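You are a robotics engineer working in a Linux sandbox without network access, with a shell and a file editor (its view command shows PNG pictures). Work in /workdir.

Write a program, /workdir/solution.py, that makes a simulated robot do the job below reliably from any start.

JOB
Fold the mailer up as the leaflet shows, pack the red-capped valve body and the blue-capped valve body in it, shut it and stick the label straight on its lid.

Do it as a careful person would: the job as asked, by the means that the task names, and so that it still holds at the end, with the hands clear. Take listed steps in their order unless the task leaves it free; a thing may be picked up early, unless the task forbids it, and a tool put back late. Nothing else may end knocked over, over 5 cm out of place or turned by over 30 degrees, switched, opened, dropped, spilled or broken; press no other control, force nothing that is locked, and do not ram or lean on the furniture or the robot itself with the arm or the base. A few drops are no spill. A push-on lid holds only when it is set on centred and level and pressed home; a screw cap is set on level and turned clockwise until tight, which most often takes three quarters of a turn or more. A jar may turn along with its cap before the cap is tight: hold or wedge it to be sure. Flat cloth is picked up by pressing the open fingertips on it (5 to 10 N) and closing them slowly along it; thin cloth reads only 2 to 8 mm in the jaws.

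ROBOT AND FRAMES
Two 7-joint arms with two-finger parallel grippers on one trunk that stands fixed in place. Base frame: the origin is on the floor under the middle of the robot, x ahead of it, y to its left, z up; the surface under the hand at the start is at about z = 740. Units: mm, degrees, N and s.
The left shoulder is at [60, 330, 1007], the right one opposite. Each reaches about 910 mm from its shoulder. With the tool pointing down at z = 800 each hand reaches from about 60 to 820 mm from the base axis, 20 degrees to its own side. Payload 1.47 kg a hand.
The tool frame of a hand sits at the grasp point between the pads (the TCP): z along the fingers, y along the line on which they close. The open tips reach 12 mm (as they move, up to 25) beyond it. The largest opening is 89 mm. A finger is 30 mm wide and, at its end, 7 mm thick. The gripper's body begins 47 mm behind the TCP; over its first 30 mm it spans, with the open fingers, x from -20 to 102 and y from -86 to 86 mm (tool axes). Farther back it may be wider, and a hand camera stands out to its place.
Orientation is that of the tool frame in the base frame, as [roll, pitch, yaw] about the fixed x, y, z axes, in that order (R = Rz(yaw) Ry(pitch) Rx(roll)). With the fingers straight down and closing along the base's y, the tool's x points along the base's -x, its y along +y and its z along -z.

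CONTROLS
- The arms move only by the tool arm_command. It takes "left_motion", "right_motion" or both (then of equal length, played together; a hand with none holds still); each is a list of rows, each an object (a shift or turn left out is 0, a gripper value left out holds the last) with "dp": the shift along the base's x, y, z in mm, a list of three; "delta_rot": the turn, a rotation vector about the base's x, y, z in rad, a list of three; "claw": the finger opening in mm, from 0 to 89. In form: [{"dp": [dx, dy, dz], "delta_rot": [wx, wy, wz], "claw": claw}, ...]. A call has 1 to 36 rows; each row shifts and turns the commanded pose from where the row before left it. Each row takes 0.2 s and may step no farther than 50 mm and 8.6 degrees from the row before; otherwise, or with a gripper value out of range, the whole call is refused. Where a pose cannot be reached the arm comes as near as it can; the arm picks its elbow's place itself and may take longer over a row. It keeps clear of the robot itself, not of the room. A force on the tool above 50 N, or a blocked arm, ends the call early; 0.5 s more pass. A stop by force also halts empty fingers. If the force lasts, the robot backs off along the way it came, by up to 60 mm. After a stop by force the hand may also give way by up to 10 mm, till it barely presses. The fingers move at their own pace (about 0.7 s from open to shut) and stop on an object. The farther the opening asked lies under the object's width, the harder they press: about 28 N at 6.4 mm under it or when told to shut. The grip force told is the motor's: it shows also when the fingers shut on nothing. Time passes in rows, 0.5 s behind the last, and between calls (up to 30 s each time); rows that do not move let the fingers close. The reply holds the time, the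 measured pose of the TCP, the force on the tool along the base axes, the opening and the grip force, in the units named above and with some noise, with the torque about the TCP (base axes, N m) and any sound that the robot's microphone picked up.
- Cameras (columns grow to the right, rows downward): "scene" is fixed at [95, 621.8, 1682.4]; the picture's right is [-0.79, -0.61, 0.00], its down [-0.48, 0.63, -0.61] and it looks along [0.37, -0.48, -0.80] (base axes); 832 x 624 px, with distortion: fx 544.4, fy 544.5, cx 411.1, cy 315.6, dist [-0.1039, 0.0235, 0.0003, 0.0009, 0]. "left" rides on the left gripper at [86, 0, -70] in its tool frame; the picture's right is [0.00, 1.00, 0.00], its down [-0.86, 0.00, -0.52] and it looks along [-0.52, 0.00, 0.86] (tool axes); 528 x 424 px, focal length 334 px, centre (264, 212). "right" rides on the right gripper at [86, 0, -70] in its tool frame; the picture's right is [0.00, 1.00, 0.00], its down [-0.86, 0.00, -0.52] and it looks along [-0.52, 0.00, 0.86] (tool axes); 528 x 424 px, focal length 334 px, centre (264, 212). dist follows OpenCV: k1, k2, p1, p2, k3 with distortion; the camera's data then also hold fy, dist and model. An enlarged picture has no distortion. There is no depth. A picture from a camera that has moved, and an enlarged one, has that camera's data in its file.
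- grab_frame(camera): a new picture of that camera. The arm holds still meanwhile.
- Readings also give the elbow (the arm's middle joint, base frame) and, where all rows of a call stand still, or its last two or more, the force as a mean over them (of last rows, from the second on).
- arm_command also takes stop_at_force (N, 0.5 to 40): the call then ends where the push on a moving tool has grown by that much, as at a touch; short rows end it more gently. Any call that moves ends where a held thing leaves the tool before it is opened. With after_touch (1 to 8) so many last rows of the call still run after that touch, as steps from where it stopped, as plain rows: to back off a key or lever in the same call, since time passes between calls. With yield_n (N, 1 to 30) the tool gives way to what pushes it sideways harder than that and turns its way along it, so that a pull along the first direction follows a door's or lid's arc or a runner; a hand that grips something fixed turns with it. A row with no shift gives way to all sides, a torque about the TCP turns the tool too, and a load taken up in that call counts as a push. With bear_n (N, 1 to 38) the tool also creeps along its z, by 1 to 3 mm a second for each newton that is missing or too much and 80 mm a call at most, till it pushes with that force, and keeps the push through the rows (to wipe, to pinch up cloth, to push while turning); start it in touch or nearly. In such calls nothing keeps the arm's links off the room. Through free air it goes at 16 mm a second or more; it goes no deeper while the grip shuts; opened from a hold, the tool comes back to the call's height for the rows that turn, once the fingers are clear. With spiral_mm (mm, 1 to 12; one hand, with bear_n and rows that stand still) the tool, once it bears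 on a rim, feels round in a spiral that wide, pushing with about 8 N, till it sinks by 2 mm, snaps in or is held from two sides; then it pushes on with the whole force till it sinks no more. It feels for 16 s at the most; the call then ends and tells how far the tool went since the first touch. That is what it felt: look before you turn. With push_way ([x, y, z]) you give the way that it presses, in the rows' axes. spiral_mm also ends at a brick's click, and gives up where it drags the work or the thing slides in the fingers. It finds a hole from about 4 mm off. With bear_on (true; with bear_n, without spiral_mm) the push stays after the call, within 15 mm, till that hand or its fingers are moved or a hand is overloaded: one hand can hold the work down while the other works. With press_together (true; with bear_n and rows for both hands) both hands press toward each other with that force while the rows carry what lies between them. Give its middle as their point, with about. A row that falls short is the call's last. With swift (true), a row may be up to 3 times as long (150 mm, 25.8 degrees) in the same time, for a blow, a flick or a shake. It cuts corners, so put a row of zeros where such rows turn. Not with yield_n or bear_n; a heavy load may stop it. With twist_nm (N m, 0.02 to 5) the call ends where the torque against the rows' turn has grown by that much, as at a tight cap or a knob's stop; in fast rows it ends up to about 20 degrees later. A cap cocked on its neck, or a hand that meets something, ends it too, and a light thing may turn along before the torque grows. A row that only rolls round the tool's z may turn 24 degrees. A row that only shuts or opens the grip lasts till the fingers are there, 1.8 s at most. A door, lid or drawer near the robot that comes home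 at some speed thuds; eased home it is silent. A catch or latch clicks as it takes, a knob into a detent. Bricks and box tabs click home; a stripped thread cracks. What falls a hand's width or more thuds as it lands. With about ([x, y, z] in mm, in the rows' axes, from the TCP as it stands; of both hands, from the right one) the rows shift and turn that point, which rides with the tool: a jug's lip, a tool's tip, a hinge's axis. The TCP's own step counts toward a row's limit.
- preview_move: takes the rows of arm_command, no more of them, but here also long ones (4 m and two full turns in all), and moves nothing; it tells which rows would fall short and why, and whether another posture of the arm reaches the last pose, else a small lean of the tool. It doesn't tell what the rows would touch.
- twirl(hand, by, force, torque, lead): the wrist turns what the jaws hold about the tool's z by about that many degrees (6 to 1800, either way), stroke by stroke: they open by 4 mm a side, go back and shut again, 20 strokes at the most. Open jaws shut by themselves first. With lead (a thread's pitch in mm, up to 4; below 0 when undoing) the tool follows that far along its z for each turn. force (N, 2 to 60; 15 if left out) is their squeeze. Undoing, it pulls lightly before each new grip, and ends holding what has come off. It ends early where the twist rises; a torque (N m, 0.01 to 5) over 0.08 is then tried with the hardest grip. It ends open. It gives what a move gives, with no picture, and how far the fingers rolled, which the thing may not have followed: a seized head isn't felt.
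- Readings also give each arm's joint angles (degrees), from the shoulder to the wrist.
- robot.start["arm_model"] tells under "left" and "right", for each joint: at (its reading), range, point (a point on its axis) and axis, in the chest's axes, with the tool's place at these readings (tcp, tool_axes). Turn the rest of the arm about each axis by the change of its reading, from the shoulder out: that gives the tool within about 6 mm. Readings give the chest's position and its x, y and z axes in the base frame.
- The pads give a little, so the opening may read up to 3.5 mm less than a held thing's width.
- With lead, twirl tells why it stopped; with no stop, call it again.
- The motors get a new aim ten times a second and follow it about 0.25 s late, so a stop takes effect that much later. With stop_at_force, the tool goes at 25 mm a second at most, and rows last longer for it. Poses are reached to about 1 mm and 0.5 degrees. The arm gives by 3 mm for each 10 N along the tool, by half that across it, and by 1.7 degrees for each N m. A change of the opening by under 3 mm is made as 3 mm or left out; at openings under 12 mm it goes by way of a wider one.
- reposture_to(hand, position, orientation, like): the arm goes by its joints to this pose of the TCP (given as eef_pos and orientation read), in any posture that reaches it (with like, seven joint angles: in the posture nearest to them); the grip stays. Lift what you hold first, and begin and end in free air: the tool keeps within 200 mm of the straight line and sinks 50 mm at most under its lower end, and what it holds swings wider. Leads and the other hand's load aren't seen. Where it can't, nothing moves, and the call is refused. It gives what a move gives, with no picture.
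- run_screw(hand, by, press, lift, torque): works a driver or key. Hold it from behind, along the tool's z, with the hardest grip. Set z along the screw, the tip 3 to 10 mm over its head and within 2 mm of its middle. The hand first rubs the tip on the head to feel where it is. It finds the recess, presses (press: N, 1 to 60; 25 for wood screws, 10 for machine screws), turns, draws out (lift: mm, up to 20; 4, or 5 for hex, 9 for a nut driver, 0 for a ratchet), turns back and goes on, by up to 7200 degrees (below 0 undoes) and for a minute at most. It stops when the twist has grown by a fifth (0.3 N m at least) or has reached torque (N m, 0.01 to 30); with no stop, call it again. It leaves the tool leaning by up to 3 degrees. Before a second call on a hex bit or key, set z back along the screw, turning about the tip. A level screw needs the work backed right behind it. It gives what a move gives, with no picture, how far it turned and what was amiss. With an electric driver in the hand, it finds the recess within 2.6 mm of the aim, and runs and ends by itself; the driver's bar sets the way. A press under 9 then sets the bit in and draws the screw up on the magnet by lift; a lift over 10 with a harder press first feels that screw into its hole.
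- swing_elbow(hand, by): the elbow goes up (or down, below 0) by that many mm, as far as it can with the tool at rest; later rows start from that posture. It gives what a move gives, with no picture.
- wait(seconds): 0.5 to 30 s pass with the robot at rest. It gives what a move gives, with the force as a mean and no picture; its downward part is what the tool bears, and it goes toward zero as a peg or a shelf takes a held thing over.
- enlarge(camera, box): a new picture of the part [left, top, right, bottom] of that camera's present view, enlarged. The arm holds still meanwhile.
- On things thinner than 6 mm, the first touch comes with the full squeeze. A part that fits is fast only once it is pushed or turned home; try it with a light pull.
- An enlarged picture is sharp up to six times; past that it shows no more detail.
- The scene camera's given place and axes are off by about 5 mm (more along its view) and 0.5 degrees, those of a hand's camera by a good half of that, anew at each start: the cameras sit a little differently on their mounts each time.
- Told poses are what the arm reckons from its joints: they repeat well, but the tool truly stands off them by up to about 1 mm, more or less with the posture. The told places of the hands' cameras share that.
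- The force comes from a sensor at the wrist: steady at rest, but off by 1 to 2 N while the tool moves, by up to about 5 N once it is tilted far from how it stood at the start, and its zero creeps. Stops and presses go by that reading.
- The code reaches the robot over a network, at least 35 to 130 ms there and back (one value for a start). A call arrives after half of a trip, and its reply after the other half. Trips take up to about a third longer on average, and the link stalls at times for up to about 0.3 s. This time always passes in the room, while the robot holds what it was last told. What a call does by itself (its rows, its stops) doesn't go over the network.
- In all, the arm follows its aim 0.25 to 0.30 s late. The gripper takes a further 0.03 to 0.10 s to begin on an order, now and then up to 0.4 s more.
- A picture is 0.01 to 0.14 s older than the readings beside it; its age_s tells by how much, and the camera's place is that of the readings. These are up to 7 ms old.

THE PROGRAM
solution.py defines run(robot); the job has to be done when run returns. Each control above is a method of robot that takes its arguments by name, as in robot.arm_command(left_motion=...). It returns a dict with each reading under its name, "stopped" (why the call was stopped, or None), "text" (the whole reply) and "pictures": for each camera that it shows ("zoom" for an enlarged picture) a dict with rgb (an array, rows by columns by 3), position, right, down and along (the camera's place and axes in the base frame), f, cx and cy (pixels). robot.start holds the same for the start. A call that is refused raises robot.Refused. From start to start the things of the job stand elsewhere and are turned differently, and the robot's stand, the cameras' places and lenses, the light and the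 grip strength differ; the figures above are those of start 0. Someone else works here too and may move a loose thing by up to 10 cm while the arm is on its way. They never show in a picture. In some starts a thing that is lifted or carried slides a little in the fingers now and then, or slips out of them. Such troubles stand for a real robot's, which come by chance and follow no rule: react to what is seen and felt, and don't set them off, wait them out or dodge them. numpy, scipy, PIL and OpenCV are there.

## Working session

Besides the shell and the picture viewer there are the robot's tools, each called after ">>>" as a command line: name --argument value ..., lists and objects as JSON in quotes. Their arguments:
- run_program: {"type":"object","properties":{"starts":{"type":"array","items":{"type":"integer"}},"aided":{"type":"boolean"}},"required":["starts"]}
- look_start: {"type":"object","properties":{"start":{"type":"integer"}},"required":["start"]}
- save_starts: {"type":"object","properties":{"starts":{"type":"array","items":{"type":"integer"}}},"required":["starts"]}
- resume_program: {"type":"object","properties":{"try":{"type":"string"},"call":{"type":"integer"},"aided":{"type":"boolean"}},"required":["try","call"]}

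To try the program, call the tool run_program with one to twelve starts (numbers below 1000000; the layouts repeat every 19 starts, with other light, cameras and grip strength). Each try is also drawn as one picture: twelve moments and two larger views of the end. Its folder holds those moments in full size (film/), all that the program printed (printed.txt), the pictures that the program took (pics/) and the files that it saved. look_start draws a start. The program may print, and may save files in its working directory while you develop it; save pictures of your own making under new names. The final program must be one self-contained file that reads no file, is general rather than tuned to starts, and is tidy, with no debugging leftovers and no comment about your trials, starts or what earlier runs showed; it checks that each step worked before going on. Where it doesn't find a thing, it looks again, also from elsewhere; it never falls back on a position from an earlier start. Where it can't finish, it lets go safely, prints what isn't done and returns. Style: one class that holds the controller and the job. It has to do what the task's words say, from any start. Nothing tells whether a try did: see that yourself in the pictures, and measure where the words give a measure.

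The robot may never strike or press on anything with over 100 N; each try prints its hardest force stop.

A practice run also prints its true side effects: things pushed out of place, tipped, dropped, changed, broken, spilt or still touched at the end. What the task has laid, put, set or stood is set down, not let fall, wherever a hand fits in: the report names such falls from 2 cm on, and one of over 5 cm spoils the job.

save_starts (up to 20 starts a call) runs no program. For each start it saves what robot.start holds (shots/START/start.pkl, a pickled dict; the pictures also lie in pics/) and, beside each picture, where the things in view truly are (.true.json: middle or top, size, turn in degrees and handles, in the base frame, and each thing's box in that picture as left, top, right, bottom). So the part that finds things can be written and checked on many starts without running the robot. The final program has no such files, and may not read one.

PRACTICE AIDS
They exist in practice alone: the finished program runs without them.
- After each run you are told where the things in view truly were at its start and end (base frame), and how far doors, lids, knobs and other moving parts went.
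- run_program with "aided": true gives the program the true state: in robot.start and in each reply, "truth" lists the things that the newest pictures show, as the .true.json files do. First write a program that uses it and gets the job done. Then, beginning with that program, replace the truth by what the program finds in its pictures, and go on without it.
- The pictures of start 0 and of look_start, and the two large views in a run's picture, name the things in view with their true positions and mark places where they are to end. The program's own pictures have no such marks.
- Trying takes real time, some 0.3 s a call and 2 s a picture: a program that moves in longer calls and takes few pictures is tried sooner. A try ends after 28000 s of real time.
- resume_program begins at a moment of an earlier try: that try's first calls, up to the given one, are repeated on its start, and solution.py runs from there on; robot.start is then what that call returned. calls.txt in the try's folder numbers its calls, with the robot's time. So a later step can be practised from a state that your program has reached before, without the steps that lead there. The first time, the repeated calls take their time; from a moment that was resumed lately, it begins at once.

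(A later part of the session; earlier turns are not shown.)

View /tmp/m.png

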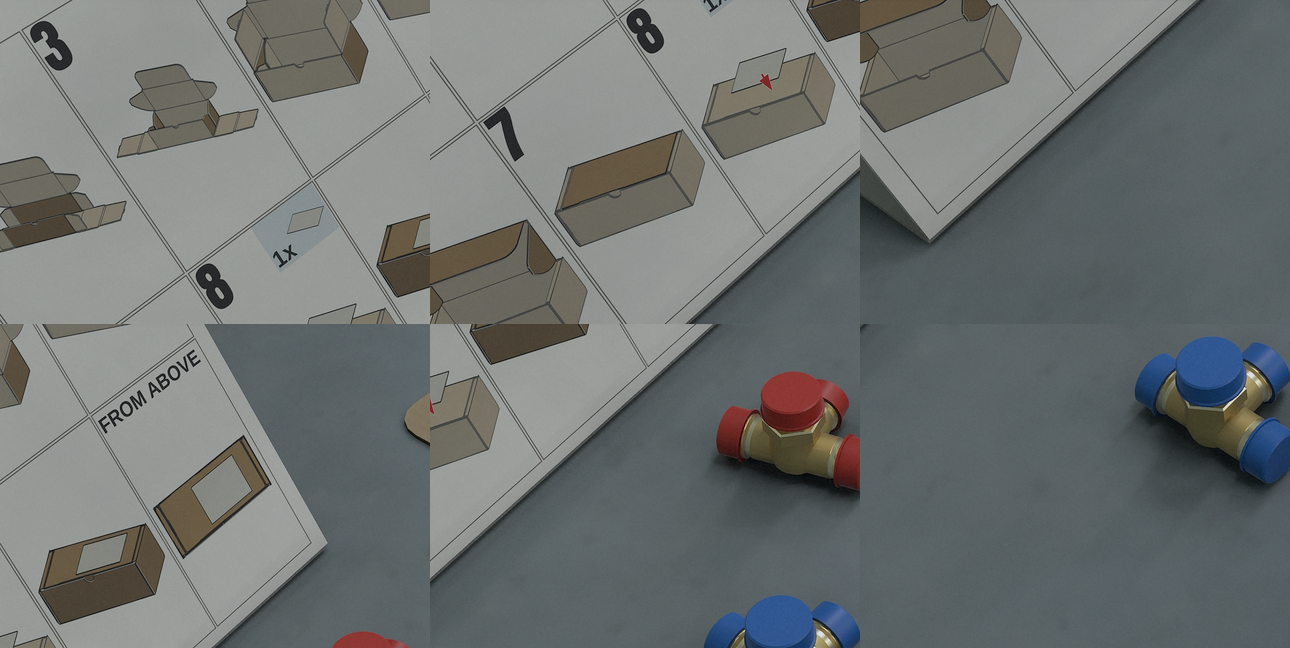

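```bash
cd /workdir && W=150 dev/ps 60 13 14 | grep -v rub; for s in 49 51 54 58 59 61; do echo == $s; W=150 dev/ps $s 13 14 | grep -E "fit paper|label r|peel r"; done
```

```text
619 #### 13 laying the label on
623 fit paper [441.6 -242.6 -108.1] 1.0 true [441. -243. -108.]
628 fit card [459. 119.4 -89. ] 0.89 true [458. 119. -88.]
636 . peel r [377.9 -59.4 78. ] F [0 -2 10] w 0.3 g 24
638 . peel r [378.4 -59.9 89.9] F [1 0 0] w 0.3 g 23
639 . peel r [378.1 -60.2 134. ] F [1 0 0] w 0.3 g 24
639 preview every row is in reach
643 . label r [47.1 -28. 130.9] F [1 0 0] w 0.3 g 24
643 fit card [458.9 119.3 -89. ] 0.81 true [458. 119. -88.]
643 fit paper [459.1 99.4 -88.8] 0.87 true [457. 96. -87.] z 854.0 tilt 25
644 . label r [47.4 -27.9 112.1] F [0 0 1] w 0.3 g 23
646 . label r [48.1 -28.3 103.6] F [1 -1 0] w 0.3 g 24
655 . label l [-11. 6.2 98.6] F [0 0 0] w 0.0 g 22
658 . label l [-10.9 6.9 77.4] F [0 -1 8] w 0.0 g 22
662 . label l [-10.8 7.1 77.1] F [0 -2 8] w 0.0 g 22 r [90.7 -41.8 116.9] F [1 0 0] w 11.9 g 0
662 . label l [-10.8 7.1 77.1] F [0 -2 8] w 0.0 g 22 r [91. -42.2 194.5] F [1 -1 0] w 11.9 g 0
665 end 459,119,741/-88/0 bw=91 fw=89 liw=93 llw=94 lwt=86 l=92 rlw=93 rwt=86 tf=88 label 459,89,816/-88/2
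666 #### 14 pressing the label on
686 fit card [458.9 119.6 -88.9] 0.88 true [459. 119. -88.]
686 fit paper [459.5 89.7 -88.8] 1.0 true [459. 89. -88.]
688 end 459,119,741/-88/0 bw=91 fw=89 liw=93 llw=94 lwt=86 l=92 riw=93 rlw=93 rwt=86 tf=88 label 459,89,816/-88/3
== 49
622 fit paper [484.4 -441.7 -115.1] 1.0 true [486. -442. -115.]
635 . peel r [416.3 -25.4 78.3] F [-2 -2 9] w 0.4 g 24
637 . peel r [417.5 -26.4 89.7] F [-1 -1 0] w 0.4 g 24
638 . peel r [417.7 -26.1 133.8] F [-1 0 0] w 0.4 g 23
643 . label r [47.5 -27.9 130.2] F [-1 0 0] w 0.4 g 24
643 fit paper [461. -56.6 -87.5] 0.87 true [458. -60. -85.] z 853.0 tilt 26
644 . label r [47.9 -28. 112.4] F [-1 0 1] w 0.4 g 23
646 . label r [47.7 -27.9 92.7] F [-1 -1 0] w 0.4 g 24
686 fit paper [461.8 -59.4 -87.5] 1.0 true [461. -60. -87.]
== 51
612 fit paper [327. -340.5 -68.3] 1.0 true [328. -341. -68.]
625 . peel r [467.1 -157.5 78.5] F [2 2 9] w 0.6 g 24
626 . peel r [467.9 -157. 90.4] F [2 2 -1] w 0.3 g 23
627 . peel r [467.7 -157.5 134.1] F [2 2 -1] w 0.3 g 24
633 . label r [48.4 -28.1 129.1] F [1 2 -1] w 0.3 g 23
633 fit paper [458.7 73.1 -87.7] 0.88 true [456. 69. -85.] z 851.0 tilt 26
634 . label r [48.9 -27.8 111.2] F [1 3 -1] w 0.3 g 24
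637 . label r [48.6 -27. 91.3] F [1 3 -1] w 0.3 g 24
678 fit paper [459.8 69.9 -88.1] 1.0 true [460. 70. -88.]
== 54
666 fit paper [339.3 -404.2 -112.9] 1.0 true [340. -405. -113.]
679 . peel r [521.7 -165.6 78.6] F [0 3 11] w 0.8 g 24
681 . peel r [522.4 -166.5 89.6] F [1 1 0] w 0.4 g 24
682 . peel r [521.6 -166.1 133.9] F [0 1 0] w 0.4 g 23
694 . label r [46.4 -27.1 130.4] F [0 1 0] w 0.4 g 23
694 fit paper [459. 86.6 -88.1] 0.88 true [457. 83. -86.] z 852.0 tilt 25
696 . label r [48.3 -27.8 112.5] F [0 1 0] w 0.4 g 24
699 . label r [47.6 -28.2 92.2] F [1 1 0] w 0.4 g 24
741 fit paper [458.8 84.3 -88.5] 1.0 true [459. 84. -88.]
== 58
621 fit paper [635.3 -390.2 -65.6] 1.0 true [636. -392. -66.]
635 . peel r [522.8 118.5 78.5] F [2 -4 7] w 0.4 g 24
636 . peel r [523.6 118.9 89.8] F [2 -2 2] w 0.4 g 24
638 . peel r [523. 118.7 134.5] F [2 -2 1] w 0.4 g 24
644 . label r [48. -28.9 129. ] F [2 -1 1] w 0.4 g 23
644 fit paper [496.1 73.5 -88.5] 0.87 true [493. 69. -86.] z 852.0 tilt 26
645 . label r [48.4 -28.1 110.8] F [2 -1 1] w 0.4 g 23
648 . label r [48.1 -28. 91.2] F [2 -1 1] w 0.4 g 23
689 fit paper [497. 70.3 -89. ] 1.0 true [496. 69. -89.]
== 59
625 fit paper [439.1 -473.2 -65.9] 1.0 true [440. -473. -66.]
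638 . peel r [497.2 -48.1 78.7] F [0 -4 10] w 0.8 g 24
640 . peel r [498.1 -47.9 90.1] F [1 0 -1] w 0.4 g 23
641 . peel r [498. -49.1 134.2] F [1 0 -1] w 0.4 g 23
646 . label r [48.5 -27.8 129.4] F [1 -1 -1] w 0.4 g 23
646 fit paper [461.1 -31.2 -87.6] 0.88 true [458. -36. -85.] z 851.0 tilt 26
648 . label r [49.2 -27.4 111.5] F [1 0 -1] w 0.4 g 24
650 . label r [49. -26.9 91.4] F [1 0 -1] w 0.4 g 23
690 fit paper [461.9 -34.2 -88.2] 1.0 true [461. -35. -88.]
== 61
595 fit paper [468.1 -425. -54.7] 1.0 true [468. -426. -55.]
609 . peel r [509.4 -12.4 78.5] F [-3 1 9] w 0.5 g 24
610 . peel r [510.7 -13. 90. ] F [-2 3 2] w 0.5 g 23
612 . peel r [510.1 -12.7 134. ] F [-2 3 2] w 0.5 g 24
618 . label r [48.8 -28.3 129.8] F [-2 1 2] w 0.5 g 23
618 fit paper [458.7 24.9 -86.9] 0.88 true [456. 21. -84.] z 852.0 tilt 26
619 . label r [48.1 -27.7 112. ] F [-1 2 2] w 0.5 g 23
622 . label r [48.1 -27.6 91.3] F [-2 2 2] w 0.5 g 24
662 fit paper [459.9 22.1 -87.3] 1.0 true [460. 22. -87.]
```

```bash
cd /workdir && dev/fin; wc solution.py; cp solution.py dev/final_a.py; grep -nE "open\(|pickle|truth|import " solution.py
```

```text
attrs set()
1317 solution.py
 1317  8505 67473 solution.py
7:import math
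8:import re
10:import cv2
11:import numpy as np
12:from scipy.ndimage import map_coordinates
13:from scipy.spatial.transform import Rotation
```

>>> run_program --starts '[1012,1013,1014,1015,1016,1017,1018,1019,1020,1021]'

```text
start 1012: the program ran to its end; ended at 179 s after 120 calls; force stops 0; side effects: none; picture: runs/088_start1012/film.png
truly, at the start (base frame, mm): mailer middle [356.0, 68.0, 741.0], turned -89.0 degrees; red-capped valve body middle [571.0, 237.0, 767.0], turned -21.0 degrees; mailer inside top [360.0, 68.0, 743.0], turned -89.0 degrees; blue-capped valve body middle [387.0, 412.0, 767.0], turned 19.0 degrees; label middle [602.0, -321.0, 815.0], turned -58.0 degrees; mailer right back ear middle [440.0, -56.0, 741.0], turned to 0.0 degrees (shut 90.0, open 0.0); mailer right lid wing middle [523.0, -53.0, 741.0], turned to 0.0 degrees (shut 90.0, open 0.0); mailer right outer wall middle [358.0, -78.0, 741.0], turned to -0.0 degrees (shut 90.0, open 0.0); mailer back wall middle [440.0, 69.0, 741.0], turned to -0.0 degrees (shut 90.0, open 0.0); mailer right wall top middle [359.0, -119.0, 741.0], turned to 0.0 degrees (shut 90.0, open 0.0); mailer lid middle [522.0, 71.0, 741.0], turned to -0.0 degrees (shut 90.0, open 0.0); mailer right inner wall middle [360.0, -159.0, 741.0], turned to 0.0 degrees (shut 90.0, open 0.0); mailer left wall top middle [353.0, 255.0, 741.0], turned to 0.0 degrees (shut 90.0, open 0.0); mailer left outer wall middle [353.0, 214.0, 741.0], turned to -0.0 degrees (shut 90.0, open 0.0); mailer left inner wall middle [352.0, 295.0, 741.0], turned to 0.0 degrees (shut 90.0, open 0.0); mailer left back ear middle [436.0, 195.0, 741.0], turned to 0.0 degrees (shut 90.0, open 0.0)
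truly, at the end (base frame, mm): mailer middle [348.0, 66.0, 741.0], turned -89.0 degrees; red-capped valve body middle [596.0, 401.0, 767.0], turned -21.0 degrees; mailer inside top [352.0, 66.0, 743.0], turned -89.0 degrees; blue-capped valve body middle [395.0, 441.0, 767.0], turned 20.0 degrees; label middle [602.0, -321.0, 815.0], turned -58.0 degrees; mailer left inner wall middle [342.0, 293.0, 742.0], turned to -0.1 degrees (shut 90.0, open 0.0); mailer left wall top middle [343.0, 253.0, 742.0], turned to -0.1 degrees (shut 90.0, open 0.0); mailer left front ear middle [279.0, 190.0, 772.0], turned to 0.1 degrees (shut 90.0, open 0.0); mailer left outer wall middle [344.0, 212.0, 742.0], turned to 0.1 degrees (shut 90.0, open 0.0); mailer left back ear middle [427.0, 193.0, 742.0], turned to 0.0 degrees (shut 90.0, open 0.0); mailer right inner wall middle [354.0, -161.0, 742.0], turned to -0.0 degrees (shut 90.0, open 0.0); mailer left lid wing middle [509.0, 194.0, 742.0], turned to -0.0 degrees (shut 90.0, open 0.0); mailer right wall top middle [353.0, -121.0, 742.0], turned to -0.0 degrees (shut 90.0, open 0.0); label feeder middle [643.0, -296.0, 777.0], turned -58.0 degrees; mailer right outer wall middle [352.0, -80.0, 742.0], turned to 0.0 degrees (shut 90.0, open 0.0); mailer front wall middle [281.0, 64.0, 773.0], turned to 57.6 degrees (shut 90.0, open 0.0)
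truly, parts that move: mailer right back ear turns from 90 (shut) to 0 (open) degrees: 0 at the start, 0 to 0 on the way, 0 at the end; mailer right lid wing turns from 90 (shut) to 0 (open) degrees: 0 at the start, 0 to 0 on the way, 0 at the end; mailer right outer wall turns from 90 (shut) to 0 (open) degrees: -0 at the start, -0 to -0 on the way, 0 at the end; mailer back wall turns from 90 (shut) to 0 (open) degrees: -0 at the start, -0 to -0 on the way, 0 at the end; mailer right wall top turns from 90 (shut) to 0 (open) degrees: 0 at the start, 0 to 0 on the way, -0 at the end; mailer lid turns from 90 (shut) to 0 (open) degrees: -0 at the start, -0 to -0 on the way, -0 at the end; mailer right inner wall turns from 90 (shut) to 0 (open) degrees: 0 at the start, 0 to 0 on the way, -0 at the end; mailer left wall top turns from 90 (shut) to 0 (open) degrees: 0 at the start, -0.1 to 0 on the way, -0.1 at the end
Trouble in raising the back wall: an arm does not reach.
Trouble in raising the back wall: an arm does not reach.
Trouble in raising the back wall: an arm does not reach.
Not done: raising the back wall, folding the right ears, folding the left ears, rolling the left side over, rolling the right side over, packing the red valve, packing the blue valve, creasing the tuck flap, folding the left wing, folding the right wing, shutting the lid, laying the label on, pressing the label on.

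start 1013: the program ran to its end; ended at 666 s after 371 calls; force stops 0; side effects: none; picture: runs/088_start1013/film.png
truly, at the start (base frame, mm): mailer middle [494.0, -72.0, 741.0], turned -98.0 degrees; red-capped valve body middle [647.0, 319.0, 767.0], turned -168.0 degrees; mailer inside top [498.0, -73.0, 743.0], turned -98.0 degrees; blue-capped valve body middle [430.0, 261.0, 767.0], turned -84.0 degrees; label middle [610.0, -397.0, 815.0], turned -52.0 degrees; mailer left inner wall middle [525.0, 152.0, 741.0], turned to 0.0 degrees (shut 90.0, open 0.0); mailer left wall top middle [519.0, 113.0, 741.0], turned to 0.0 degrees (shut 90.0, open 0.0); mailer left front ear middle [429.0, 63.0, 741.0], turned to -0.0 degrees (shut 90.0, open 0.0); mailer left outer wall middle [514.0, 72.0, 741.0], turned to -0.0 degrees (shut 90.0, open 0.0); mailer right front ear middle [396.0, -185.0, 741.0], turned to -0.0 degrees (shut 90.0, open 0.0); mailer front wall middle [411.0, -61.0, 741.0], turned to -0.0 degrees (shut 90.0, open 0.0); mailer right outer wall middle [475.0, -217.0, 741.0], turned to -0.0 degrees (shut 90.0, open 0.0); mailer right wall top middle [469.0, -257.0, 741.0], turned to 0.0 degrees (shut 90.0, open 0.0); mailer left back ear middle [593.0, 41.0, 741.0], turned to 0.0 degrees (shut 90.0, open 0.0); mailer right inner wall middle [464.0, -297.0, 741.0], turned to 0.0 degrees (shut 90.0, open 0.0); mailer right back ear middle [559.0, -208.0, 741.0], turned to 0.0 degrees (shut 90.0, open 0.0)
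truly, at the end (base frame, mm): mailer middle [459.0, 83.0, 741.0], turned -88.0 degrees; label middle [458.0, 61.0, 816.0], turned -88.0 degrees; mailer left wall top middle [456.0, 188.0, 817.0], turned to 82.7 degrees (shut 90.0, open 0.0); mailer left outer wall middle [456.0, 191.0, 779.0], turned to 89.7 degrees (shut 90.0, open 0.0); mailer left inner wall middle [456.0, 184.0, 781.0], turned to 96.7 degrees (shut 90.0, open 0.0); mailer lid middle [459.0, 83.0, 815.0], turned to 91.5 degrees (shut 90.0, open 0.0); mailer tuck flap middle [415.0, 81.0, 778.0], turned to 88.2 degrees (shut 90.0, open 0.0); mailer front wall middle [412.0, 81.0, 779.0], turned to 89.3 degrees (shut 90.0, open 0.0); mailer back wall middle [505.0, 84.0, 779.0], turned to 91.0 degrees (shut 90.0, open 0.0); mailer right wall top middle [462.0, -23.0, 817.0], turned to 82.7 degrees (shut 90.0, open 0.0); label feeder middle [647.0, -367.0, 777.0], turned -52.0 degrees; mailer right outer wall middle [462.0, -26.0, 779.0], turned to 89.7 degrees (shut 90.0, open 0.0); mailer right inner wall middle [462.0, -19.0, 781.0], turned to 96.7 degrees (shut 90.0, open 0.0)
truly, parts that move: mailer left inner wall turns from 90 (shut) to 0 (open) degrees: 0 at the start, 0 to 109.8 on the way, 96.7 at the end; mailer left wall top turns from 90 (shut) to 0 (open) degrees: 0 at the start, 0 to 99.7 on the way, 82.7 at the end; mailer left front ear turns from 90 (shut) to 0 (open) degrees: -0 at the start, -0 to 147.8 on the way, 89.4 at the end; mailer left outer wall turns from 90 (shut) to 0 (open) degrees: -0 at the start, -0.2 to 90.3 on the way, 89.7 at the end; mailer right front ear turns from 90 (shut) to 0 (open) degrees: -0 at the start, -0 to 148.1 on the way, 89.4 at the end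; mailer front wall turns from 90 (shut) to 0 (open) degrees: -0 at the start, -0 to 101.4 on the way, 89.3 at the end; mailer right outer wall turns from 90 (shut) to 0 (open) degrees: -0 at the start, -0.8 to 90.3 on the way, 89.7 at the end; mailer right wall top turns from 90 (shut) to 0 (open) degrees: 0 at the start, 0 to 99.5 on the way, 82.7 at the end
The mailer is folded, packed, shut and labelled.

start 1014: the program ran to its end; ended at 703 s after 370 calls; force stops 0; side effects: none; picture: runs/088_start1014/film.png
truly, at the start (base frame, mm): mailer middle [497.0, -48.0, 741.0], turned -102.0 degrees; red-capped valve body middle [671.0, 189.0, 767.0], turned 8.0 degrees; mailer inside top [501.0, -48.0, 743.0], turned -102.0 degrees; blue-capped valve body middle [596.0, 313.0, 767.0], turned -9.0 degrees; label middle [658.0, -431.0, 815.0], turned -102.0 degrees; mailer right wall top middle [458.0, -230.0, 741.0], turned to 0.0 degrees (shut 90.0, open 0.0); mailer right inner wall middle [449.0, -269.0, 741.0], turned to 0.0 degrees (shut 90.0, open 0.0); mailer right outer wall middle [466.0, -190.0, 741.0], turned to -0.0 degrees (shut 90.0, open 0.0); mailer right back ear middle [551.0, -187.0, 741.0], turned to 0.0 degrees (shut 90.0, open 0.0); mailer right front ear middle [390.0, -153.0, 741.0], turned to -0.0 degrees (shut 90.0, open 0.0); mailer right lid wing middle [632.0, -204.0, 741.0], turned to 0.0 degrees (shut 90.0, open 0.0); mailer back wall middle [579.0, -65.0, 741.0], turned to -0.0 degrees (shut 90.0, open 0.0); mailer front wall middle [415.0, -30.0, 741.0], turned to -0.0 degrees (shut 90.0, open 0.0); mailer left front ear middle [443.0, 92.0, 741.0], turned to -0.0 degrees (shut 90.0, open 0.0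); mailer lid middle [660.0, -83.0, 741.0], turned to -0.0 degrees (shut 90.0, open 0.0); mailer left wall top middle [537.0, 135.0, 741.0], turned to 0.0 degrees (shut 90.0, open 0.0)
truly, at the end (base frame, mm): mailer middle [458.0, -1.0, 741.0], turned -89.0 degrees; label middle [456.0, -24.0, 816.0], turned -90.0 degrees; mailer left wall top middle [456.0, 104.0, 817.0], turned to 82.4 degrees (shut 90.0, open 0.0); mailer right wall top middle [460.0, -107.0, 817.0], turned to 82.0 degrees (shut 90.0, open 0.0); mailer left outer wall middle [455.0, 107.0, 779.0], turned to 89.7 degrees (shut 90.0, open 0.0); mailer left lid wing middle [459.0, 95.0, 788.0], turned to 91.3 degrees (shut 90.0, open 0.0); mailer right outer wall middle [460.0, -110.0, 779.0], turned to 89.7 degrees (shut 90.0, open 0.0); mailer right lid wing middle [463.0, -98.0, 788.0], turned to 91.6 degrees (shut 90.0, open 0.0); mailer left inner wall middle [456.0, 100.0, 781.0], turned to 97.0 degrees (shut 90.0, open 0.0); mailer right inner wall middle [460.0, -103.0, 781.0], turned to 97.4 degrees (shut 90.0, open 0.0); mailer lid middle [458.0, -1.0, 815.0], turned to 91.5 degrees (shut 90.0, open 0.0); mailer front wall middle [411.0, -2.0, 779.0], turned to 89.3 degrees (shut 90.0, open 0.0); mailer tuck flap middle [414.0, -2.0, 778.0], turned to 88.2 degrees (shut 90.0, open 0.0); mailer back wall middle [504.0, 0.0, 779.0], turned to 91.0 degrees (shut 90.0, open 0.0); label feeder middle [705.0, -441.0, 777.0], turned -102.0 degrees
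truly, parts that move: mailer right wall top turns from 90 (shut) to 0 (open) degrees: 0 at the start, 0 to 99.4 on the way, 82 at the end; mailer right inner wall turns from 90 (shut) to 0 (open) degrees: 0 at the start, 0 to 109.6 on the way, 97.4 at the end; mailer right outer wall turns from 90 (shut) to 0 (open) degrees: -0 at the start, -0.2 to 90.3 on the way, 89.7 at the end; mailer right back ear turns from 90 (shut) to 0 (open) degrees: 0 at the start, 0 to 133.2 on the way, 89.4 at the end; mailer right front ear turns from 90 (shut) to 0 (open) degrees: -0 at the start, -0 to 146.9 on the way, 89.4 at the end; mailer right lid wing turns from 90 (shut) to 0 (open) degrees: 0 at the start, 0 to 157.7 on the way, 91.6 at the end; mailer back wall turns from 90 (shut) to 0 (open) degrees: -0 at the start, -0 to 125.9 on the way, 91 at the end; mailer front wall turns from 90 (shut) to 0 (open) degrees: -0 at the start, -0 to 102.2 on the way, 89.3 at the end
The mailer is folded, packed, shut and labelled.

start 1015: the program ran to its end; ended at 715 s after 399 calls; force stops 1, the hardest at 50 N; side effects: none; picture: runs/088_start1015/film.png
truly, at the start (base frame, mm): mailer middle [550.0, -41.0, 741.0], turned -106.0 degrees; red-capped valve body middle [695.0, 268.0, 767.0], turned 90.0 degrees; mailer inside top [554.0, -42.0, 743.0], turned -106.0 degrees; blue-capped valve body middle [555.0, 371.0, 767.0], turned -166.0 degrees; label middle [487.0, -457.0, 815.0], turned -119.0 degrees; mailer right front ear middle [437.0, -139.0, 741.0], turned to -0.0 degrees (shut 90.0, open 0.0); mailer right wall top middle [499.0, -221.0, 741.0], turned to 0.0 degrees (shut 90.0, open 0.0); mailer right outer wall middle [510.0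, -181.0, 741.0], turned to -0.0 degrees (shut 90.0, open 0.0); mailer right inner wall middle [489.0, -259.0, 741.0], turned to 0.0 degrees (shut 90.0, open 0.0); mailer left front ear middle [504.0, 102.0, 741.0], turned to -0.0 degrees (shut 90.0, open 0.0); mailer left inner wall middle [611.0, 178.0, 741.0], turned to 0.0 degrees (shut 90.0, open 0.0); mailer left wall top middle [600.0, 139.0, 741.0], turned to 0.0 degrees (shut 90.0, open 0.0); mailer left outer wall middle [589.0, 100.0, 741.0], turned to -0.0 degrees (shut 90.0, open 0.0); mailer right back ear middle [595.0, -184.0, 741.0], turned to 0.0 degrees (shut 90.0, open 0.0); mailer front wall middle [469.0, -18.0, 741.0], turned to -0.0 degrees (shut 90.0, open 0.0); mailer left back ear middle [663.0, 58.0, 741.0], turned to 0.0 degrees (shut 90.0, open 0.0)
truly, at the end (base frame, mm): mailer middle [562.0, -174.0, 741.0], turned -92.0 degrees; red-capped valve body middle [543.0, -234.0, 770.0], turned 88.0 degrees; mailer inside top [566.0, -175.0, 743.0], turned -92.0 degrees; blue-capped valve body middle [548.0, -154.0, 770.0], turned 84.0 degrees; label middle [413.0, -526.0, 740.0], turned 113.0 degrees; mailer tuck flap middle [580.0, -175.0, 912.0], turned to 82.5 degrees (shut 90.0, open 0.0); mailer right lid wing middle [581.0, -276.0, 861.0], turned to 81.4 degrees (shut 90.0, open 0.0); mailer right wall top middle [558.0, -280.0, 816.0], turned to 93.4 degrees (shut 90.0, open 0.0); mailer lid middle [612.0, -176.0, 861.0], turned to -1.8 degrees (shut 90.0, open 0.0); mailer right outer wall middle [558.0, -283.0, 779.0], turned to 89.6 degrees (shut 90.0, open 0.0); mailer right inner wall middle [558.0, -276.0, 780.0], turned to 86.1 degrees (shut 90.0, open 0.0); mailer front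 wall middle [515.0, -172.0, 779.0], turned to 89.1 degrees (shut 90.0, open 0.0); mailer left lid wing middle [589.0, -80.0, 861.0], turned to 93.0 degrees (shut 90.0, open 0.0); mailer back wall middle [609.0, -176.0, 779.0], turned to 89.1 degrees (shut 90.0, open 0.0); label feeder middle [529.0, -480.0, 777.0], turned -119.0 degrees; mailer left wall top middle [566.0, -69.0, 817.0], turned to 85.8 degrees (shut 90.0, open 0.0)
truly, parts that move: mailer right front ear turns from 90 (shut) to 0 (open) degrees: -0 at the start, -0 to 150.7 on the way, 89.4 at the end; mailer right wall top turns from 90 (shut) to 0 (open) degrees: 0 at the start, 0 to 100.1 on the way, 93.4 at the end; mailer right outer wall turns from 90 (shut) to 0 (open) degrees: -0 at the start, -0.3 to 90.3 on the way, 89.6 at the end; mailer right inner wall turns from 90 (shut) to 0 (open) degrees: 0 at the start, 0 to 109.3 on the way, 86.1 at the end; mailer left front ear turns from 90 (shut) to 0 (open) degrees: -0 at the start, -0 to 147.6 on the way, 89.4 at the end; mailer left inner wall turns from 90 (shut) to 0 (open) degrees: 0 at the start, 0 to 109.8 on the way, 93.7 at the end; mailer left wall top turns from 90 (shut) to 0 (open) degrees: 0 at the start, 0 to 100.4 on the way, 85.8 at the end; mailer left outer wall turns from 90 (shut) to 0 (open) degrees: -0 at the start, -0.1 to 90.4 on the way, 89.6 at the end
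Trouble in shutting the lid: a hand meets something.
Trouble in laying the label on: the label is not over the lid.
Trouble in laying the label on: the label is not over the lid.
Trouble in laying the label on: the label is not over the lid.
Not done: laying the label on, pressing the label on.

start 1016: the program ran to its end; ended at 671 s after 373 calls; force stops 0; side effects: none; picture: runs/088_start1016/film.png
truly, at the start (base frame, mm): mailer middle [523.0, -67.0, 741.0], turned -65.0 degrees; red-capped valve body middle [387.0, 430.0, 767.0], turned -37.0 degrees; mailer inside top [527.0, -66.0, 743.0], turned -65.0 degrees; blue-capped valve body middle [427.0, 321.0, 767.0], turned 149.0 degrees; label middle [463.0, -449.0, 815.0], turned -80.0 degrees; mailer left inner wall middle [429.0, 139.0, 741.0], turned to 0.0 degrees (shut 90.0, open 0.0); mailer left wall top middle [445.0, 103.0, 741.0], turned to 0.0 degrees (shut 90.0, open 0.0); mailer left back ear middle [546.0, 81.0, 741.0], turned to 0.0 degrees (shut 90.0, open 0.0); mailer left outer wall middle [462.0, 65.0, 741.0], turned to -0.0 degrees (shut 90.0, open 0.0); mailer front wall middle [447.0, -102.0, 741.0], turned to -0.0 degrees (shut 90.0, open 0.0); mailer left lid wing middle [621.0, 114.0, 741.0], turned to 0.0 degrees (shut 90.0, open 0.0); mailer right front ear middle [500.0, -216.0, 741.0], turned to -0.0 degrees (shut 90.0, open 0.0); mailer right outer wall middle [584.0, -200.0, 741.0], turned to -0.0 degrees (shut 90.0, open 0.0); mailer left front ear middle [396.0, 12.0, 741.0], turned to -0.0 degrees (shut 90.0, open 0.0); mailer right wall top middle [601.0, -237.0, 741.0], turned to 0.0 degrees (shut 90.0, open 0.0); mailer back wall middle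 [600.0, -32.0, 741.0], turned to -0.0 degrees (shut 90.0, open 0.0)
truly, at the end (base frame, mm): mailer middle [460.0, 10.0, 741.0], turned -89.0 degrees; label middle [460.0, -11.0, 816.0], turned -88.0 degrees; mailer left wall top middle [458.0, 115.0, 817.0], turned to 83.6 degrees (shut 90.0, open 0.0); mailer right wall top middle [462.0, -95.0, 817.0], turned to 83.0 degrees (shut 90.0, open 0.0); label feeder middle [511.0, -440.0, 777.0], turned -80.0 degrees; mailer left outer wall middle [458.0, 118.0, 779.0], turned to 89.7 degrees (shut 90.0, open 0.0); mailer left lid wing middle [461.0, 106.0, 788.0], turned to 92.2 degrees (shut 90.0, open 0.0); mailer left inner wall middle [458.0, 111.0, 781.0], turned to 95.8 degrees (shut 90.0, open 0.0); mailer right outer wall middle [462.0, -99.0, 779.0], turned to 89.7 degrees (shut 90.0, open 0.0); mailer right lid wing middle [465.0, -87.0, 788.0], turned to 90.6 degrees (shut 90.0, open 0.0); mailer right inner wall middle [462.0, -92.0, 781.0], turned to 96.4 degrees (shut 90.0, open 0.0); mailer lid middle [460.0, 10.0, 815.0], turned to 91.5 degrees (shut 90.0, open 0.0); mailer tuck flap middle [416.0, 9.0, 778.0], turned to 88.2 degrees (shut 90.0, open 0.0); mailer front wall middle [413.0, 9.0, 779.0], turned to 89.3 degrees (shut 90.0, open 0.0); mailer back wall middle [506.0, 11.0, 779.0], turned to 91.0 degrees (shut 90.0, open 0.0)
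truly, parts that move: mailer left inner wall turns from 90 (shut) to 0 (open) degrees: 0 at the start, 0 to 109.1 on the way, 95.8 at the end; mailer left wall top turns from 90 (shut) to 0 (open) degrees: 0 at the start, 0 to 100.4 on the way, 83.6 at the end; mailer left back ear turns from 90 (shut) to 0 (open) degrees: 0 at the start, 0 to 134.3 on the way, 89.4 at the end; mailer left outer wall turns from 90 (shut) to 0 (open) degrees: -0 at the start, -0.1 to 90.3 on the way, 89.7 at the end; mailer front wall turns from 90 (shut) to 0 (open) degrees: -0 at the start, -0 to 101.7 on the way, 89.3 at the end; mailer left lid wing turns from 90 (shut) to 0 (open) degrees: 0 at the start, 0 to 158.9 on the way, 92.2 at the end; mailer right front ear turns from 90 (shut) to 0 (open) degrees: -0 at the start, -0 to 146.2 on the way, 89.4 at the end; mailer right outer wall turns from 90 (shut) to 0 (open) degrees: -0 at the start, -0 to 90.3 on the way, 89.7 at the end
The mailer is folded, packed, shut and labelled.

start 1017: the program ran to its end; ended at 690 s after 391 calls; force stops 0; side effects: none; picture: runs/088_start1017/film.png
truly, at the start (base frame, mm): mailer middle [394.0, 180.0, 741.0], turned -95.0 degrees; red-capped valve body middle [640.0, 285.0, 767.0], turned -14.0 degrees; mailer inside top [398.0, 179.0, 743.0], turned -95.0 degrees; blue-capped valve body middle [579.0, 443.0, 767.0], turned -89.0 degrees; label middle [641.0, -265.0, 815.0], turned -73.0 degrees; mailer left inner wall middle [415.0, 406.0, 741.0], turned to 0.0 degrees (shut 90.0, open 0.0); mailer left wall top middle [412.0, 366.0, 741.0], turned to 0.0 degrees (shut 90.0, open 0.0); mailer left outer wall middle [408.0, 325.0, 741.0], turned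 to -0.0 degrees (shut 90.0, open 0.0); mailer left back ear middle [488.0, 297.0, 741.0], turned to 0.0 degrees (shut 90.0, open 0.0); mailer left front ear middle [324.0, 312.0, 741.0], turned to -0.0 degrees (shut 90.0, open 0.0); mailer right inner wall middle [373.0, -46.0, 741.0], turned to 0.0 degrees (shut 90.0, open 0.0); mailer right wall top middle [376.0, -6.0, 741.0], turned to 0.0 degrees (shut 90.0, open 0.0); mailer right back ear middle [464.0, 47.0, 741.0], turned to 0.0 degrees (shut 90.0, open 0.0); mailer right outer wall middle [380.0, 34.0, 741.0], turned to -0.0 degrees (shut 90.0, open 0.0); mailer left lid wing middle [570.0, 288.0, 741.0], turned to 0.0 degrees (shut 90.0, open 0.0); mailer right lid wing middle [546.0, 41.0, 741.0], turned to 0.0 degrees (shut 90.0, open 0.0)
truly, at the end (base frame, mm): mailer middle [459.0, 120.0, 741.0], turned -89.0 degrees; label middle [457.0, 96.0, 816.0], turned -88.0 degrees; mailer left wall top middle [456.0, 225.0, 817.0], turned to 83.5 degrees (shut 90.0, open 0.0); mailer left lid wing middle [459.0, 216.0, 788.0], turned to 92.1 degrees (shut 90.0, open 0.0); mailer left outer wall middle [456.0, 229.0, 779.0], turned to 89.7 degrees (shut 90.0, open 0.0); mailer left inner wall middle [456.0, 221.0, 781.0], turned to 95.9 degrees (shut 90.0, open 0.0); mailer lid middle [459.0, 120.0, 815.0], turned to 91.5 degrees (shut 90.0, open 0.0); mailer tuck flap middle [415.0, 119.0, 778.0], turned to 88.2 degrees (shut 90.0, open 0.0); mailer front wall middle [412.0, 119.0, 779.0], turned to 89.3 degrees (shut 90.0, open 0.0); mailer back wall middle [504.0, 121.0, 779.0], turned to 91.0 degrees (shut 90.0, open 0.0); mailer right wall top middle [461.0, 15.0, 817.0], turned to 83.3 degrees (shut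 90.0, open 0.0); mailer right inner wall middle [461.0, 19.0, 781.0], turned to 96.1 degrees (shut 90.0, open 0.0); mailer right outer wall middle [461.0, 12.0, 779.0], turned to 89.7 degrees (shut 90.0, open 0.0); label feeder middle [687.0, -251.0, 777.0], turned -73.0 degrees
truly, parts that move: mailer left inner wall turns from 90 (shut) to 0 (open) degrees: 0 at the start, 0 to 108.8 on the way, 95.9 at the end; mailer left wall top turns from 90 (shut) to 0 (open) degrees: 0 at the start, 0 to 100.7 on the way, 83.5 at the end; mailer left outer wall turns from 90 (shut) to 0 (open) degrees: -0 at the start, -0.1 to 90.3 on the way, 89.7 at the end; mailer left back ear turns from 90 (shut) to 0 (open) degrees: 0 at the start, 0 to 137.1 on the way, 89.4 at the end; mailer left front ear turns from 90 (shut) to 0 (open) degrees: -0 at the start, -0 to 149.1 on the way, 89.4 at the end; mailer right inner wall turns from 90 (shut) to 0 (open) degrees: 0 at the start, 0 to 109.4 on the way, 96.1 at the end; mailer right wall top turns from 90 (shut) to 0 (open) degrees: 0 at the start, 0 to 99.3 on the way, 83.3 at the end; mailer right back ear turns from 90 (shut) to 0 (open) degrees: 0 at the start, 0 to 132.6 on the way, 89.4 at the end
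The mailer is folded, packed, shut and labelled.

start 1018: the program ran to its end; ended at 677 s after 376 calls; force stops 0; side effects: none; picture: runs/088_start1018/film.png
truly, at the start (base frame, mm): mailer middle [482.0, -99.0, 741.0], turned -107.0 degrees; red-capped valve body middle [360.0, 103.0, 767.0], turned 153.0 degrees; mailer inside top [486.0, -101.0, 743.0], turned -107.0 degrees; blue-capped valve body middle [550.0, 362.0, 767.0], turned -97.0 degrees; label middle [485.0, -442.0, 815.0], turned -115.0 degrees; label feeder middle [529.0, -462.0, 777.0], turned -115.0 degrees; mailer right lid wing middle [602.0, -267.0, 741.0], turned to 0.0 degrees (shut 90.0, open 0.0); mailer right back ear middle [523.0, -244.0, 741.0], turned to 0.0 degrees (shut 90.0, open 0.0); mailer right inner wall middle [414.0, -316.0, 741.0], turned to 0.0 degrees (shut 90.0, open 0.0); mailer right wall top middle [426.0, -278.0, 741.0], turned to 0.0 degrees (shut 90.0, open 0.0); mailer right outer wall middle [438.0, -239.0, 741.0], turned to -0.0 degrees (shut 90.0, open 0.0); mailer left front ear middle [440.0, 45.0, 741.0], turned to -0.0 degrees (shut 90.0, open 0.0); mailer left inner wall middle [549.0, 117.0, 741.0], turned to 0.0 degrees (shut 90.0, open 0.0); mailer left wall top middle [537.0, 79.0, 741.0], turned to 0.0 degrees (shut 90.0, open 0.0); mailer lid middle [641.0, -149.0, 741.0], turned to -0.0 degrees (shut 90.0, open 0.0); mailer back wall middle [562.0, -125.0, 741.0], turned to -0.0 degrees (shut 90.0, open 0.0)
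truly, at the end (base frame, mm): mailer middle [459.0, -26.0, 741.0], turned -88.0 degrees; label middle [461.0, -49.0, 816.0], turned -88.0 degrees; mailer right wall top middle [462.0, -131.0, 817.0], turned to 82.7 degrees (shut 90.0, open 0.0); mailer left wall top middle [456.0, 79.0, 817.0], turned to 83.2 degrees (shut 90.0, open 0.0); mailer right outer wall middle [462.0, -134.0, 779.0], turned to 89.7 degrees (shut 90.0, open 0.0); mailer right lid wing middle [465.0, -122.0, 788.0], turned to 92.3 degrees (shut 90.0, open 0.0); mailer right inner wall middle [462.0, -127.0, 781.0], turned to 96.7 degrees (shut 90.0, open 0.0); label feeder middle [529.0, -462.0, 777.0], turned -115.0 degrees; mailer left outer wall middle [456.0, 82.0, 779.0], turned to 89.7 degrees (shut 90.0, open 0.0); mailer left lid wing middle [459.0, 70.0, 788.0], turned to 92.4 degrees (shut 90.0, open 0.0); mailer left inner wall middle [456.0, 75.0, 781.0], turned to 96.2 degrees (shut 90.0, open 0.0); mailer lid middle [459.0, -26.0, 815.0], turned to 91.5 degrees (shut 90.0, open 0.0); mailer front wall middle [412.0, -27.0, 779.0], turned to 89.3 degrees (shut 90.0, open 0.0); mailer tuck flap middle [415.0, -27.0, 778.0], turned to 88.2 degrees (shut 90.0, open 0.0); mailer back wall middle [505.0, -25.0, 779.0], turned to 91.0 degrees (shut 90.0, open 0.0)
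truly, parts that move: mailer right lid wing turns from 90 (shut) to 0 (open) degrees: 0 at the start, 0 to 159.2 on the way, 92.3 at the end; mailer right back ear turns from 90 (shut) to 0 (open) degrees: 0 at the start, 0 to 131 on the way, 89.4 at the end; mailer right inner wall turns from 90 (shut) to 0 (open) degrees: 0 at the start, -0.1 to 109.5 on the way, 96.7 at the end; mailer right wall top turns from 90 (shut) to 0 (open) degrees: 0 at the start, 0 to 99.5 on the way, 82.7 at the end; mailer right outer wall turns from 90 (shut) to 0 (open) degrees: -0 at the start, -0 to 90.3 on the way, 89.7 at the end; mailer left front ear turns from 90 (shut) to 0 (open) degrees: -0 at the start, -0 to 148.8 on the way, 89.4 at the end; mailer left inner wall turns from 90 (shut) to 0 (open) degrees: 0 at the start, 0 to 109.5 on the way, 96.2 at the end; mailer left wall top turns from 90 (shut) to 0 (open) degrees: 0 at the start, 0 to 100.3 on the way, 83.2 at the end
The mailer is folded, packed, shut and labelled.

start 1019: the program ran to its end; ended at 718 s after 386 calls; force stops 0; side effects: none; picture: runs/088_start1019/film.png
truly, at the start (base frame, mm): mailer middle [552.0, 5.0, 741.0], turned -50.0 degrees; red-capped valve body middle [660.0, 279.0, 767.0], turned 125.0 degrees; mailer inside top [555.0, 8.0, 743.0], turned -50.0 degrees; blue-capped valve body middle [417.0, 263.0, 767.0], turned 13.0 degrees; label middle [435.0, -316.0, 815.0], turned -74.0 degrees; mailer front wall middle [488.0, -49.0, 741.0], turned to -0.0 degrees (shut 90.0, open 0.0); label feeder middle [481.0, -303.0, 777.0], turned -74.0 degrees; mailer left inner wall middle [406.0, 178.0, 741.0], turned to 0.0 degrees (shut 90.0, open 0.0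); mailer left wall top middle [431.0, 148.0, 741.0], turned to 0.0 degrees (shut 90.0, open 0.0); mailer right front ear middle [570.0, -144.0, 741.0], turned to -0.0 degrees (shut 90.0, open 0.0); mailer left outer wall middle [458.0, 117.0, 741.0], turned to -0.0 degrees (shut 90.0, open 0.0); mailer left back ear middle [534.0, 154.0, 741.0], turned to 0.0 degrees (shut 90.0, open 0.0); mailer left front ear middle [408.0, 48.0, 741.0], turned to -0.0 degrees (shut 90.0, open 0.0); mailer right outer wall middle [646.0, -107.0, 741.0], turned to -0.0 degrees (shut 90.0, open 0.0); mailer left lid wing middle [598.0, 206.0, 741.0], turned to 0.0 degrees (shut 90.0, open 0.0); mailer right wall top middle [672.0, -138.0, 741.0], turned to 0.0 degrees (shut 90.0, open 0.0)
truly, at the end (base frame, mm): mailer middle [460.0, 118.0, 741.0], turned -89.0 degrees; label middle [459.0, 92.0, 816.0], turned -89.0 degrees; mailer left wall top middle [458.0, 223.0, 817.0], turned to 83.1 degrees (shut 90.0, open 0.0); mailer left lid wing middle [461.0, 214.0, 788.0], turned to 91.5 degrees (shut 90.0, open 0.0); mailer left outer wall middle [458.0, 226.0, 779.0], turned to 89.7 degrees (shut 90.0, open 0.0); mailer left inner wall middle [458.0, 219.0, 781.0], turned to 96.3 degrees (shut 90.0, open 0.0); label feeder middle [481.0, -303.0, 777.0], turned -74.0 degrees; mailer lid middle [460.0, 118.0, 815.0], turned to 91.5 degrees (shut 90.0, open 0.0); mailer tuck flap middle [416.0, 117.0, 778.0], turned to 88.2 degrees (shut 90.0, open 0.0); mailer front wall middle [413.0, 117.0, 779.0], turned to 89.3 degrees (shut 90.0, open 0.0); mailer back wall middle [505.0, 118.0, 779.0], turned to 91.0 degrees (shut 90.0, open 0.0); mailer right wall top middle [461.0, 12.0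, 817.0], turned to 82.7 degrees (shut 90.0, open 0.0); mailer right lid wing middle [464.0, 21.0, 788.0], turned to 91.3 degrees (shut 90.0, open 0.0); mailer right inner wall middle [461.0, 16.0, 781.0], turned to 96.7 degrees (shut 90.0, open 0.0); mailer right outer wall middle [461.0, 9.0, 779.0], turned to 89.7 degrees (shut 90.0, open 0.0)
truly, parts that move: mailer front wall turns from 90 (shut) to 0 (open) degrees: -0 at the start, -0 to 102.3 on the way, 89.3 at the end; mailer left inner wall turns from 90 (shut) to 0 (open) degrees: 0 at the start, 0 to 108.4 on the way, 96.3 at the end; mailer left wall top turns from 90 (shut) to 0 (open) degrees: 0 at the start, 0 to 99.6 on the way, 83.1 at the end; mailer right front ear turns from 90 (shut) to 0 (open) degrees: -0 at the start, -0 to 149.8 on the way, 89.4 at the end; mailer left outer wall turns from 90 (shut) to 0 (open) degrees: -0 at the start, -0.2 to 90.3 on the way, 89.7 at the end; mailer left back ear turns from 90 (shut) to 0 (open) degrees: 0 at the start, 0 to 135.4 on the way, 89.4 at the end; mailer left front ear turns from 90 (shut) to 0 (open) degrees: -0 at the start, -0 to 149.3 on the way, 89.4 at the end; mailer right outer wall turns from 90 (shut) to 0 (open) degrees: -0 at the start, -0.6 to 90.3 on the way, 89.7 at the end
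The mailer is folded, packed, shut and labelled.

start 1020: the program ran to its end; ended at 666 s after 373 calls; force stops 0; side effects: none; picture: runs/088_start1020/film.png
truly, at the start (base frame, mm): mailer middle [360.0, -38.0, 741.0], turned -115.0 degrees; red-capped valve body middle [324.0, 338.0, 767.0], turned 155.0 degrees; mailer inside top [364.0, -40.0, 743.0], turned -115.0 degrees; blue-capped valve body middle [398.0, 478.0, 767.0], turned 72.0 degrees; label middle [328.0, -341.0, 815.0], turned -68.0 degrees; mailer back wall middle [436.0, -74.0, 741.0], turned to -0.0 degrees (shut 90.0, open 0.0); mailer lid middle [511.0, -109.0, 741.0], turned to -0.0 degrees (shut 90.0, open 0.0); mailer right back ear middle [382.0, -187.0, 741.0], turned to 0.0 degrees (shut 90.0, open 0.0); mailer right lid wing middle [457.0, -220.0, 741.0], turned to 0.0 degrees (shut 90.0, open 0.0); mailer left inner wall middle [456.0, 167.0, 741.0], turned to 0.0 degrees (shut 90.0, open 0.0); mailer tuck flap middle [582.0, -142.0, 741.0], turned to -0.0 degrees (shut 90.0, open 0.0); mailer left wall top middle [439.0, 131.0, 741.0], turned to 0.0 degrees (shut 90.0, open 0.0); mailer right outer wall middle [298.0, -170.0, 741.0], turned to -0.0 degrees (shut 90.0, open 0.0); label feeder middle [372.0, -323.0, 777.0], turned -68.0 degrees; mailer left back ear middle [488.0, 41.0, 741.0], turned to 0.0 degrees (shut 90.0, open 0.0); mailer left outer wall middle [422.0, 94.0, 741.0], turned to -0.0 degrees (shut 90.0, open 0.0)
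truly, at the end (base frame, mm): mailer middle [458.0, 93.0, 741.0], turned -89.0 degrees; label middle [458.0, 74.0, 817.0], turned -89.0 degrees; mailer left wall top middle [457.0, 199.0, 817.0], turned to 87.1 degrees (shut 90.0, open 0.0); label feeder middle [372.0, -323.0, 777.0], turned -68.0 degrees; mailer left lid wing middle [461.0, 189.0, 788.0], turned to 92.3 degrees (shut 90.0, open 0.0); mailer left outer wall middle [457.0, 202.0, 779.0], turned to 89.6 degrees (shut 90.0, open 0.0); mailer left inner wall middle [457.0, 195.0, 780.0], turned to 92.3 degrees (shut 90.0, open 0.0); mailer lid middle [459.0, 93.0, 815.0], turned to 91.5 degrees (shut 90.0, open 0.0); mailer tuck flap middle [414.0, 93.0, 778.0], turned to 88.2 degrees (shut 90.0, open 0.0); mailer front wall middle [411.0, 93.0, 779.0], turned to 89.3 degrees (shut 90.0, open 0.0); mailer back wall middle [504.0, 94.0, 779.0], turned to 91.0 degrees (shut 90.0, open 0.0); mailer right wall top middle [459.0, -12.0, 817.0], turned to 83.6 degrees (shut 90.0, open 0.0); leaflet middle [718.0, 464.0, 873.0], turned -88.0 degrees; mailer right outer wall middle [459.0, -15.0, 779.0], turned to 89.7 degrees (shut 90.0, open 0.0); mailer right inner wall middle [459.0, -8.0, 781.0], turned to 95.8 degrees (shut 90.0, open 0.0)
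truly, parts that move: mailer back wall turns from 90 (shut) to 0 (open) degrees: -0 at the start, -0 to 128.2 on the way, 91 at the end; mailer lid turns from 90 (shut) to 0 (open) degrees: -0 at the start, -2.7 to 91.5 on the way, 91.5 at the end; mailer right back ear turns from 90 (shut) to 0 (open) degrees: 0 at the start, 0 to 132.7 on the way, 89.4 at the end; mailer right lid wing turns from 90 (shut) to 0 (open) degrees: 0 at the start, 0 to 162.5 on the way, 94.1 at the end; mailer left inner wall turns from 90 (shut) to 0 (open) degrees: 0 at the start, 0 to 109.7 on the way, 92.3 at the end; mailer tuck flap turns from 90 (shut) to 0 (open) degrees: -0 at the start, -0 to 117.4 on the way, 88.2 at the end; mailer left wall top turns from 90 (shut) to 0 (open) degrees: 0 at the start, 0 to 99.7 on the way, 87.1 at the end; mailer right outer wall turns from 90 (shut) to 0 (open) degrees: -0 at the start, -0.8 to 90.3 on the way, 89.7 at the end
The mailer is folded, packed, shut and labelled.

start 1021: the program ran to its end; ended at 243 s after 150 calls; force stops 0; side effects: none; picture: runs/088_start1021/film.png
truly, at the start (base frame, mm): mailer middle [355.0, -22.0, 741.0], turned -95.0 degrees; red-capped valve body middle [683.0, 243.0, 767.0], turned 95.0 degrees; mailer inside top [359.0, -22.0, 743.0], turned -95.0 degrees; blue-capped valve body middle [594.0, 139.0, 767.0], turned -16.0 degrees; label middle [601.0, -363.0, 815.0], turned -101.0 degrees; mailer left inner wall middle [376.0, 204.0, 741.0], turned to 0.0 degrees (shut 90.0, open 0.0); mailer left wall top middle [372.0, 165.0, 741.0], turned to 0.0 degrees (shut 90.0, open 0.0); mailer left back ear middle [448.0, 96.0, 741.0], turned to 0.0 degrees (shut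 90.0, open 0.0); mailer left lid wing middle [530.0, 87.0, 741.0], turned to 0.0 degrees (shut 90.0, open 0.0); mailer left outer wall middle [368.0, 124.0, 741.0], turned to -0.0 degrees (shut 90.0, open 0.0); mailer right back ear middle [425.0, -154.0, 741.0], turned to 0.0 degrees (shut 90.0, open 0.0); mailer right wall top middle [338.0, -208.0, 741.0], turned to 0.0 degrees (shut 90.0, open 0.0); mailer right outer wall middle [342.0, -167.0, 741.0], turned to -0.0 degrees (shut 90.0, open 0.0); mailer right lid wing middle [508.0, -160.0, 741.0], turned to 0.0 degrees (shut 90.0, open 0.0); mailer right inner wall middle [334.0, -247.0, 741.0], turned to 0.0 degrees (shut 90.0, open 0.0); mailer back wall middle [439.0, -29.0, 741.0], turned to -0.0 degrees (shut 90.0, open 0.0)
truly, at the end (base frame, mm): mailer middle [420.0, 20.0, 780.0], turned -87.0 degrees; red-capped valve body middle [683.0, 243.0, 767.0], turned 95.0 degrees; mailer inside top [424.0, 20.0, 777.0], turned -87.0 degrees; blue-capped valve body middle [538.0, 370.0, 767.0], turned -16.0 degrees; label middle [601.0, -363.0, 815.0], turned -101.0 degrees; mailer right inner wall middle [431.0, -206.0, 780.0], turned to -0.0 degrees (shut 90.0, open 0.0); mailer right front ear middle [424.0, -88.0, 850.0], turned to 81.0 degrees (shut 90.0, open 0.0); mailer right wall top middle [429.0, -167.0, 780.0], turned to -0.0 degrees (shut 90.0, open 0.0); mailer right outer wall middle [427.0, -126.0, 780.0], turned to 0.0 degrees (shut 90.0, open 0.0); label feeder middle [649.0, -372.0, 777.0], turned -101.0 degrees; mailer left front ear middle [393.0, 144.0, 853.0], turned to 0.1 degrees (shut 90.0, open 0.0); mailer right back ear middle [489.0, -100.0, 751.0], turned to 27.2 degrees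 (shut 90.0, open 0.0); mailer front wall middle [399.0, 19.0, 854.0], turned to 45.1 degrees (shut 90.0, open 0.0); mailer right lid wing middle [571.0, -97.0, 742.0], turned to 0.2 degrees (shut 90.0, open 0.0); mailer left inner wall middle [410.0, 247.0, 780.0], turned to -0.1 degrees (shut 90.0, open 0.0); mailer left wall top middle [412.0, 207.0, 780.0], turned to -0.0 degrees (shut 90.0, open 0.0)
truly, parts that move: mailer left inner wall turns from 90 (shut) to 0 (open) degrees: 0 at the start, -0.1 to 0 on the way, -0.1 at the end; mailer left wall top turns from 90 (shut) to 0 (open) degrees: 0 at the start, -0.1 to 0 on the way, -0 at the end; mailer left back ear turns from 90 (shut) to 0 (open) degrees: 0 at the start, 0 to 0.1 on the way, 0.1 at the end; mailer left lid wing turns from 90 (shut) to 0 (open) degrees: 0 at the start, 0 to 0.1 on the way, 0.1 at the end; mailer left outer wall turns from 90 (shut) to 0 (open) degrees: -0 at the start, -0.2 to 0.5 on the way, 0.1 at the end; mailer right back ear turns from 90 (shut) to 0 (open) degrees: 0 at the start, 0 to 63.7 on the way, 27.2 at the end; mailer right wall top turns from 90 (shut) to 0 (open) degrees: 0 at the start, 0 to 0 on the way, -0 at the end; mailer right outer wall turns from 90 (shut) to 0 (open) degrees: -0 at the start, -0.6 to 0.2 on the way, 0 at the end
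Trouble in folding the right ears: an ear still stands out.
Trouble in folding the right ears: the mailer does not look as it should.
Trouble in folding the right ears: the mailer does not look as it should.
Not done: folding the right ears, folding the left ears, rolling the left side over, rolling the right side over, packing the red valve, packing the blue valve, creasing the tuck flap, folding the left wing, folding the right wing, shutting the lid, laying the label on, pressing the label on.
```

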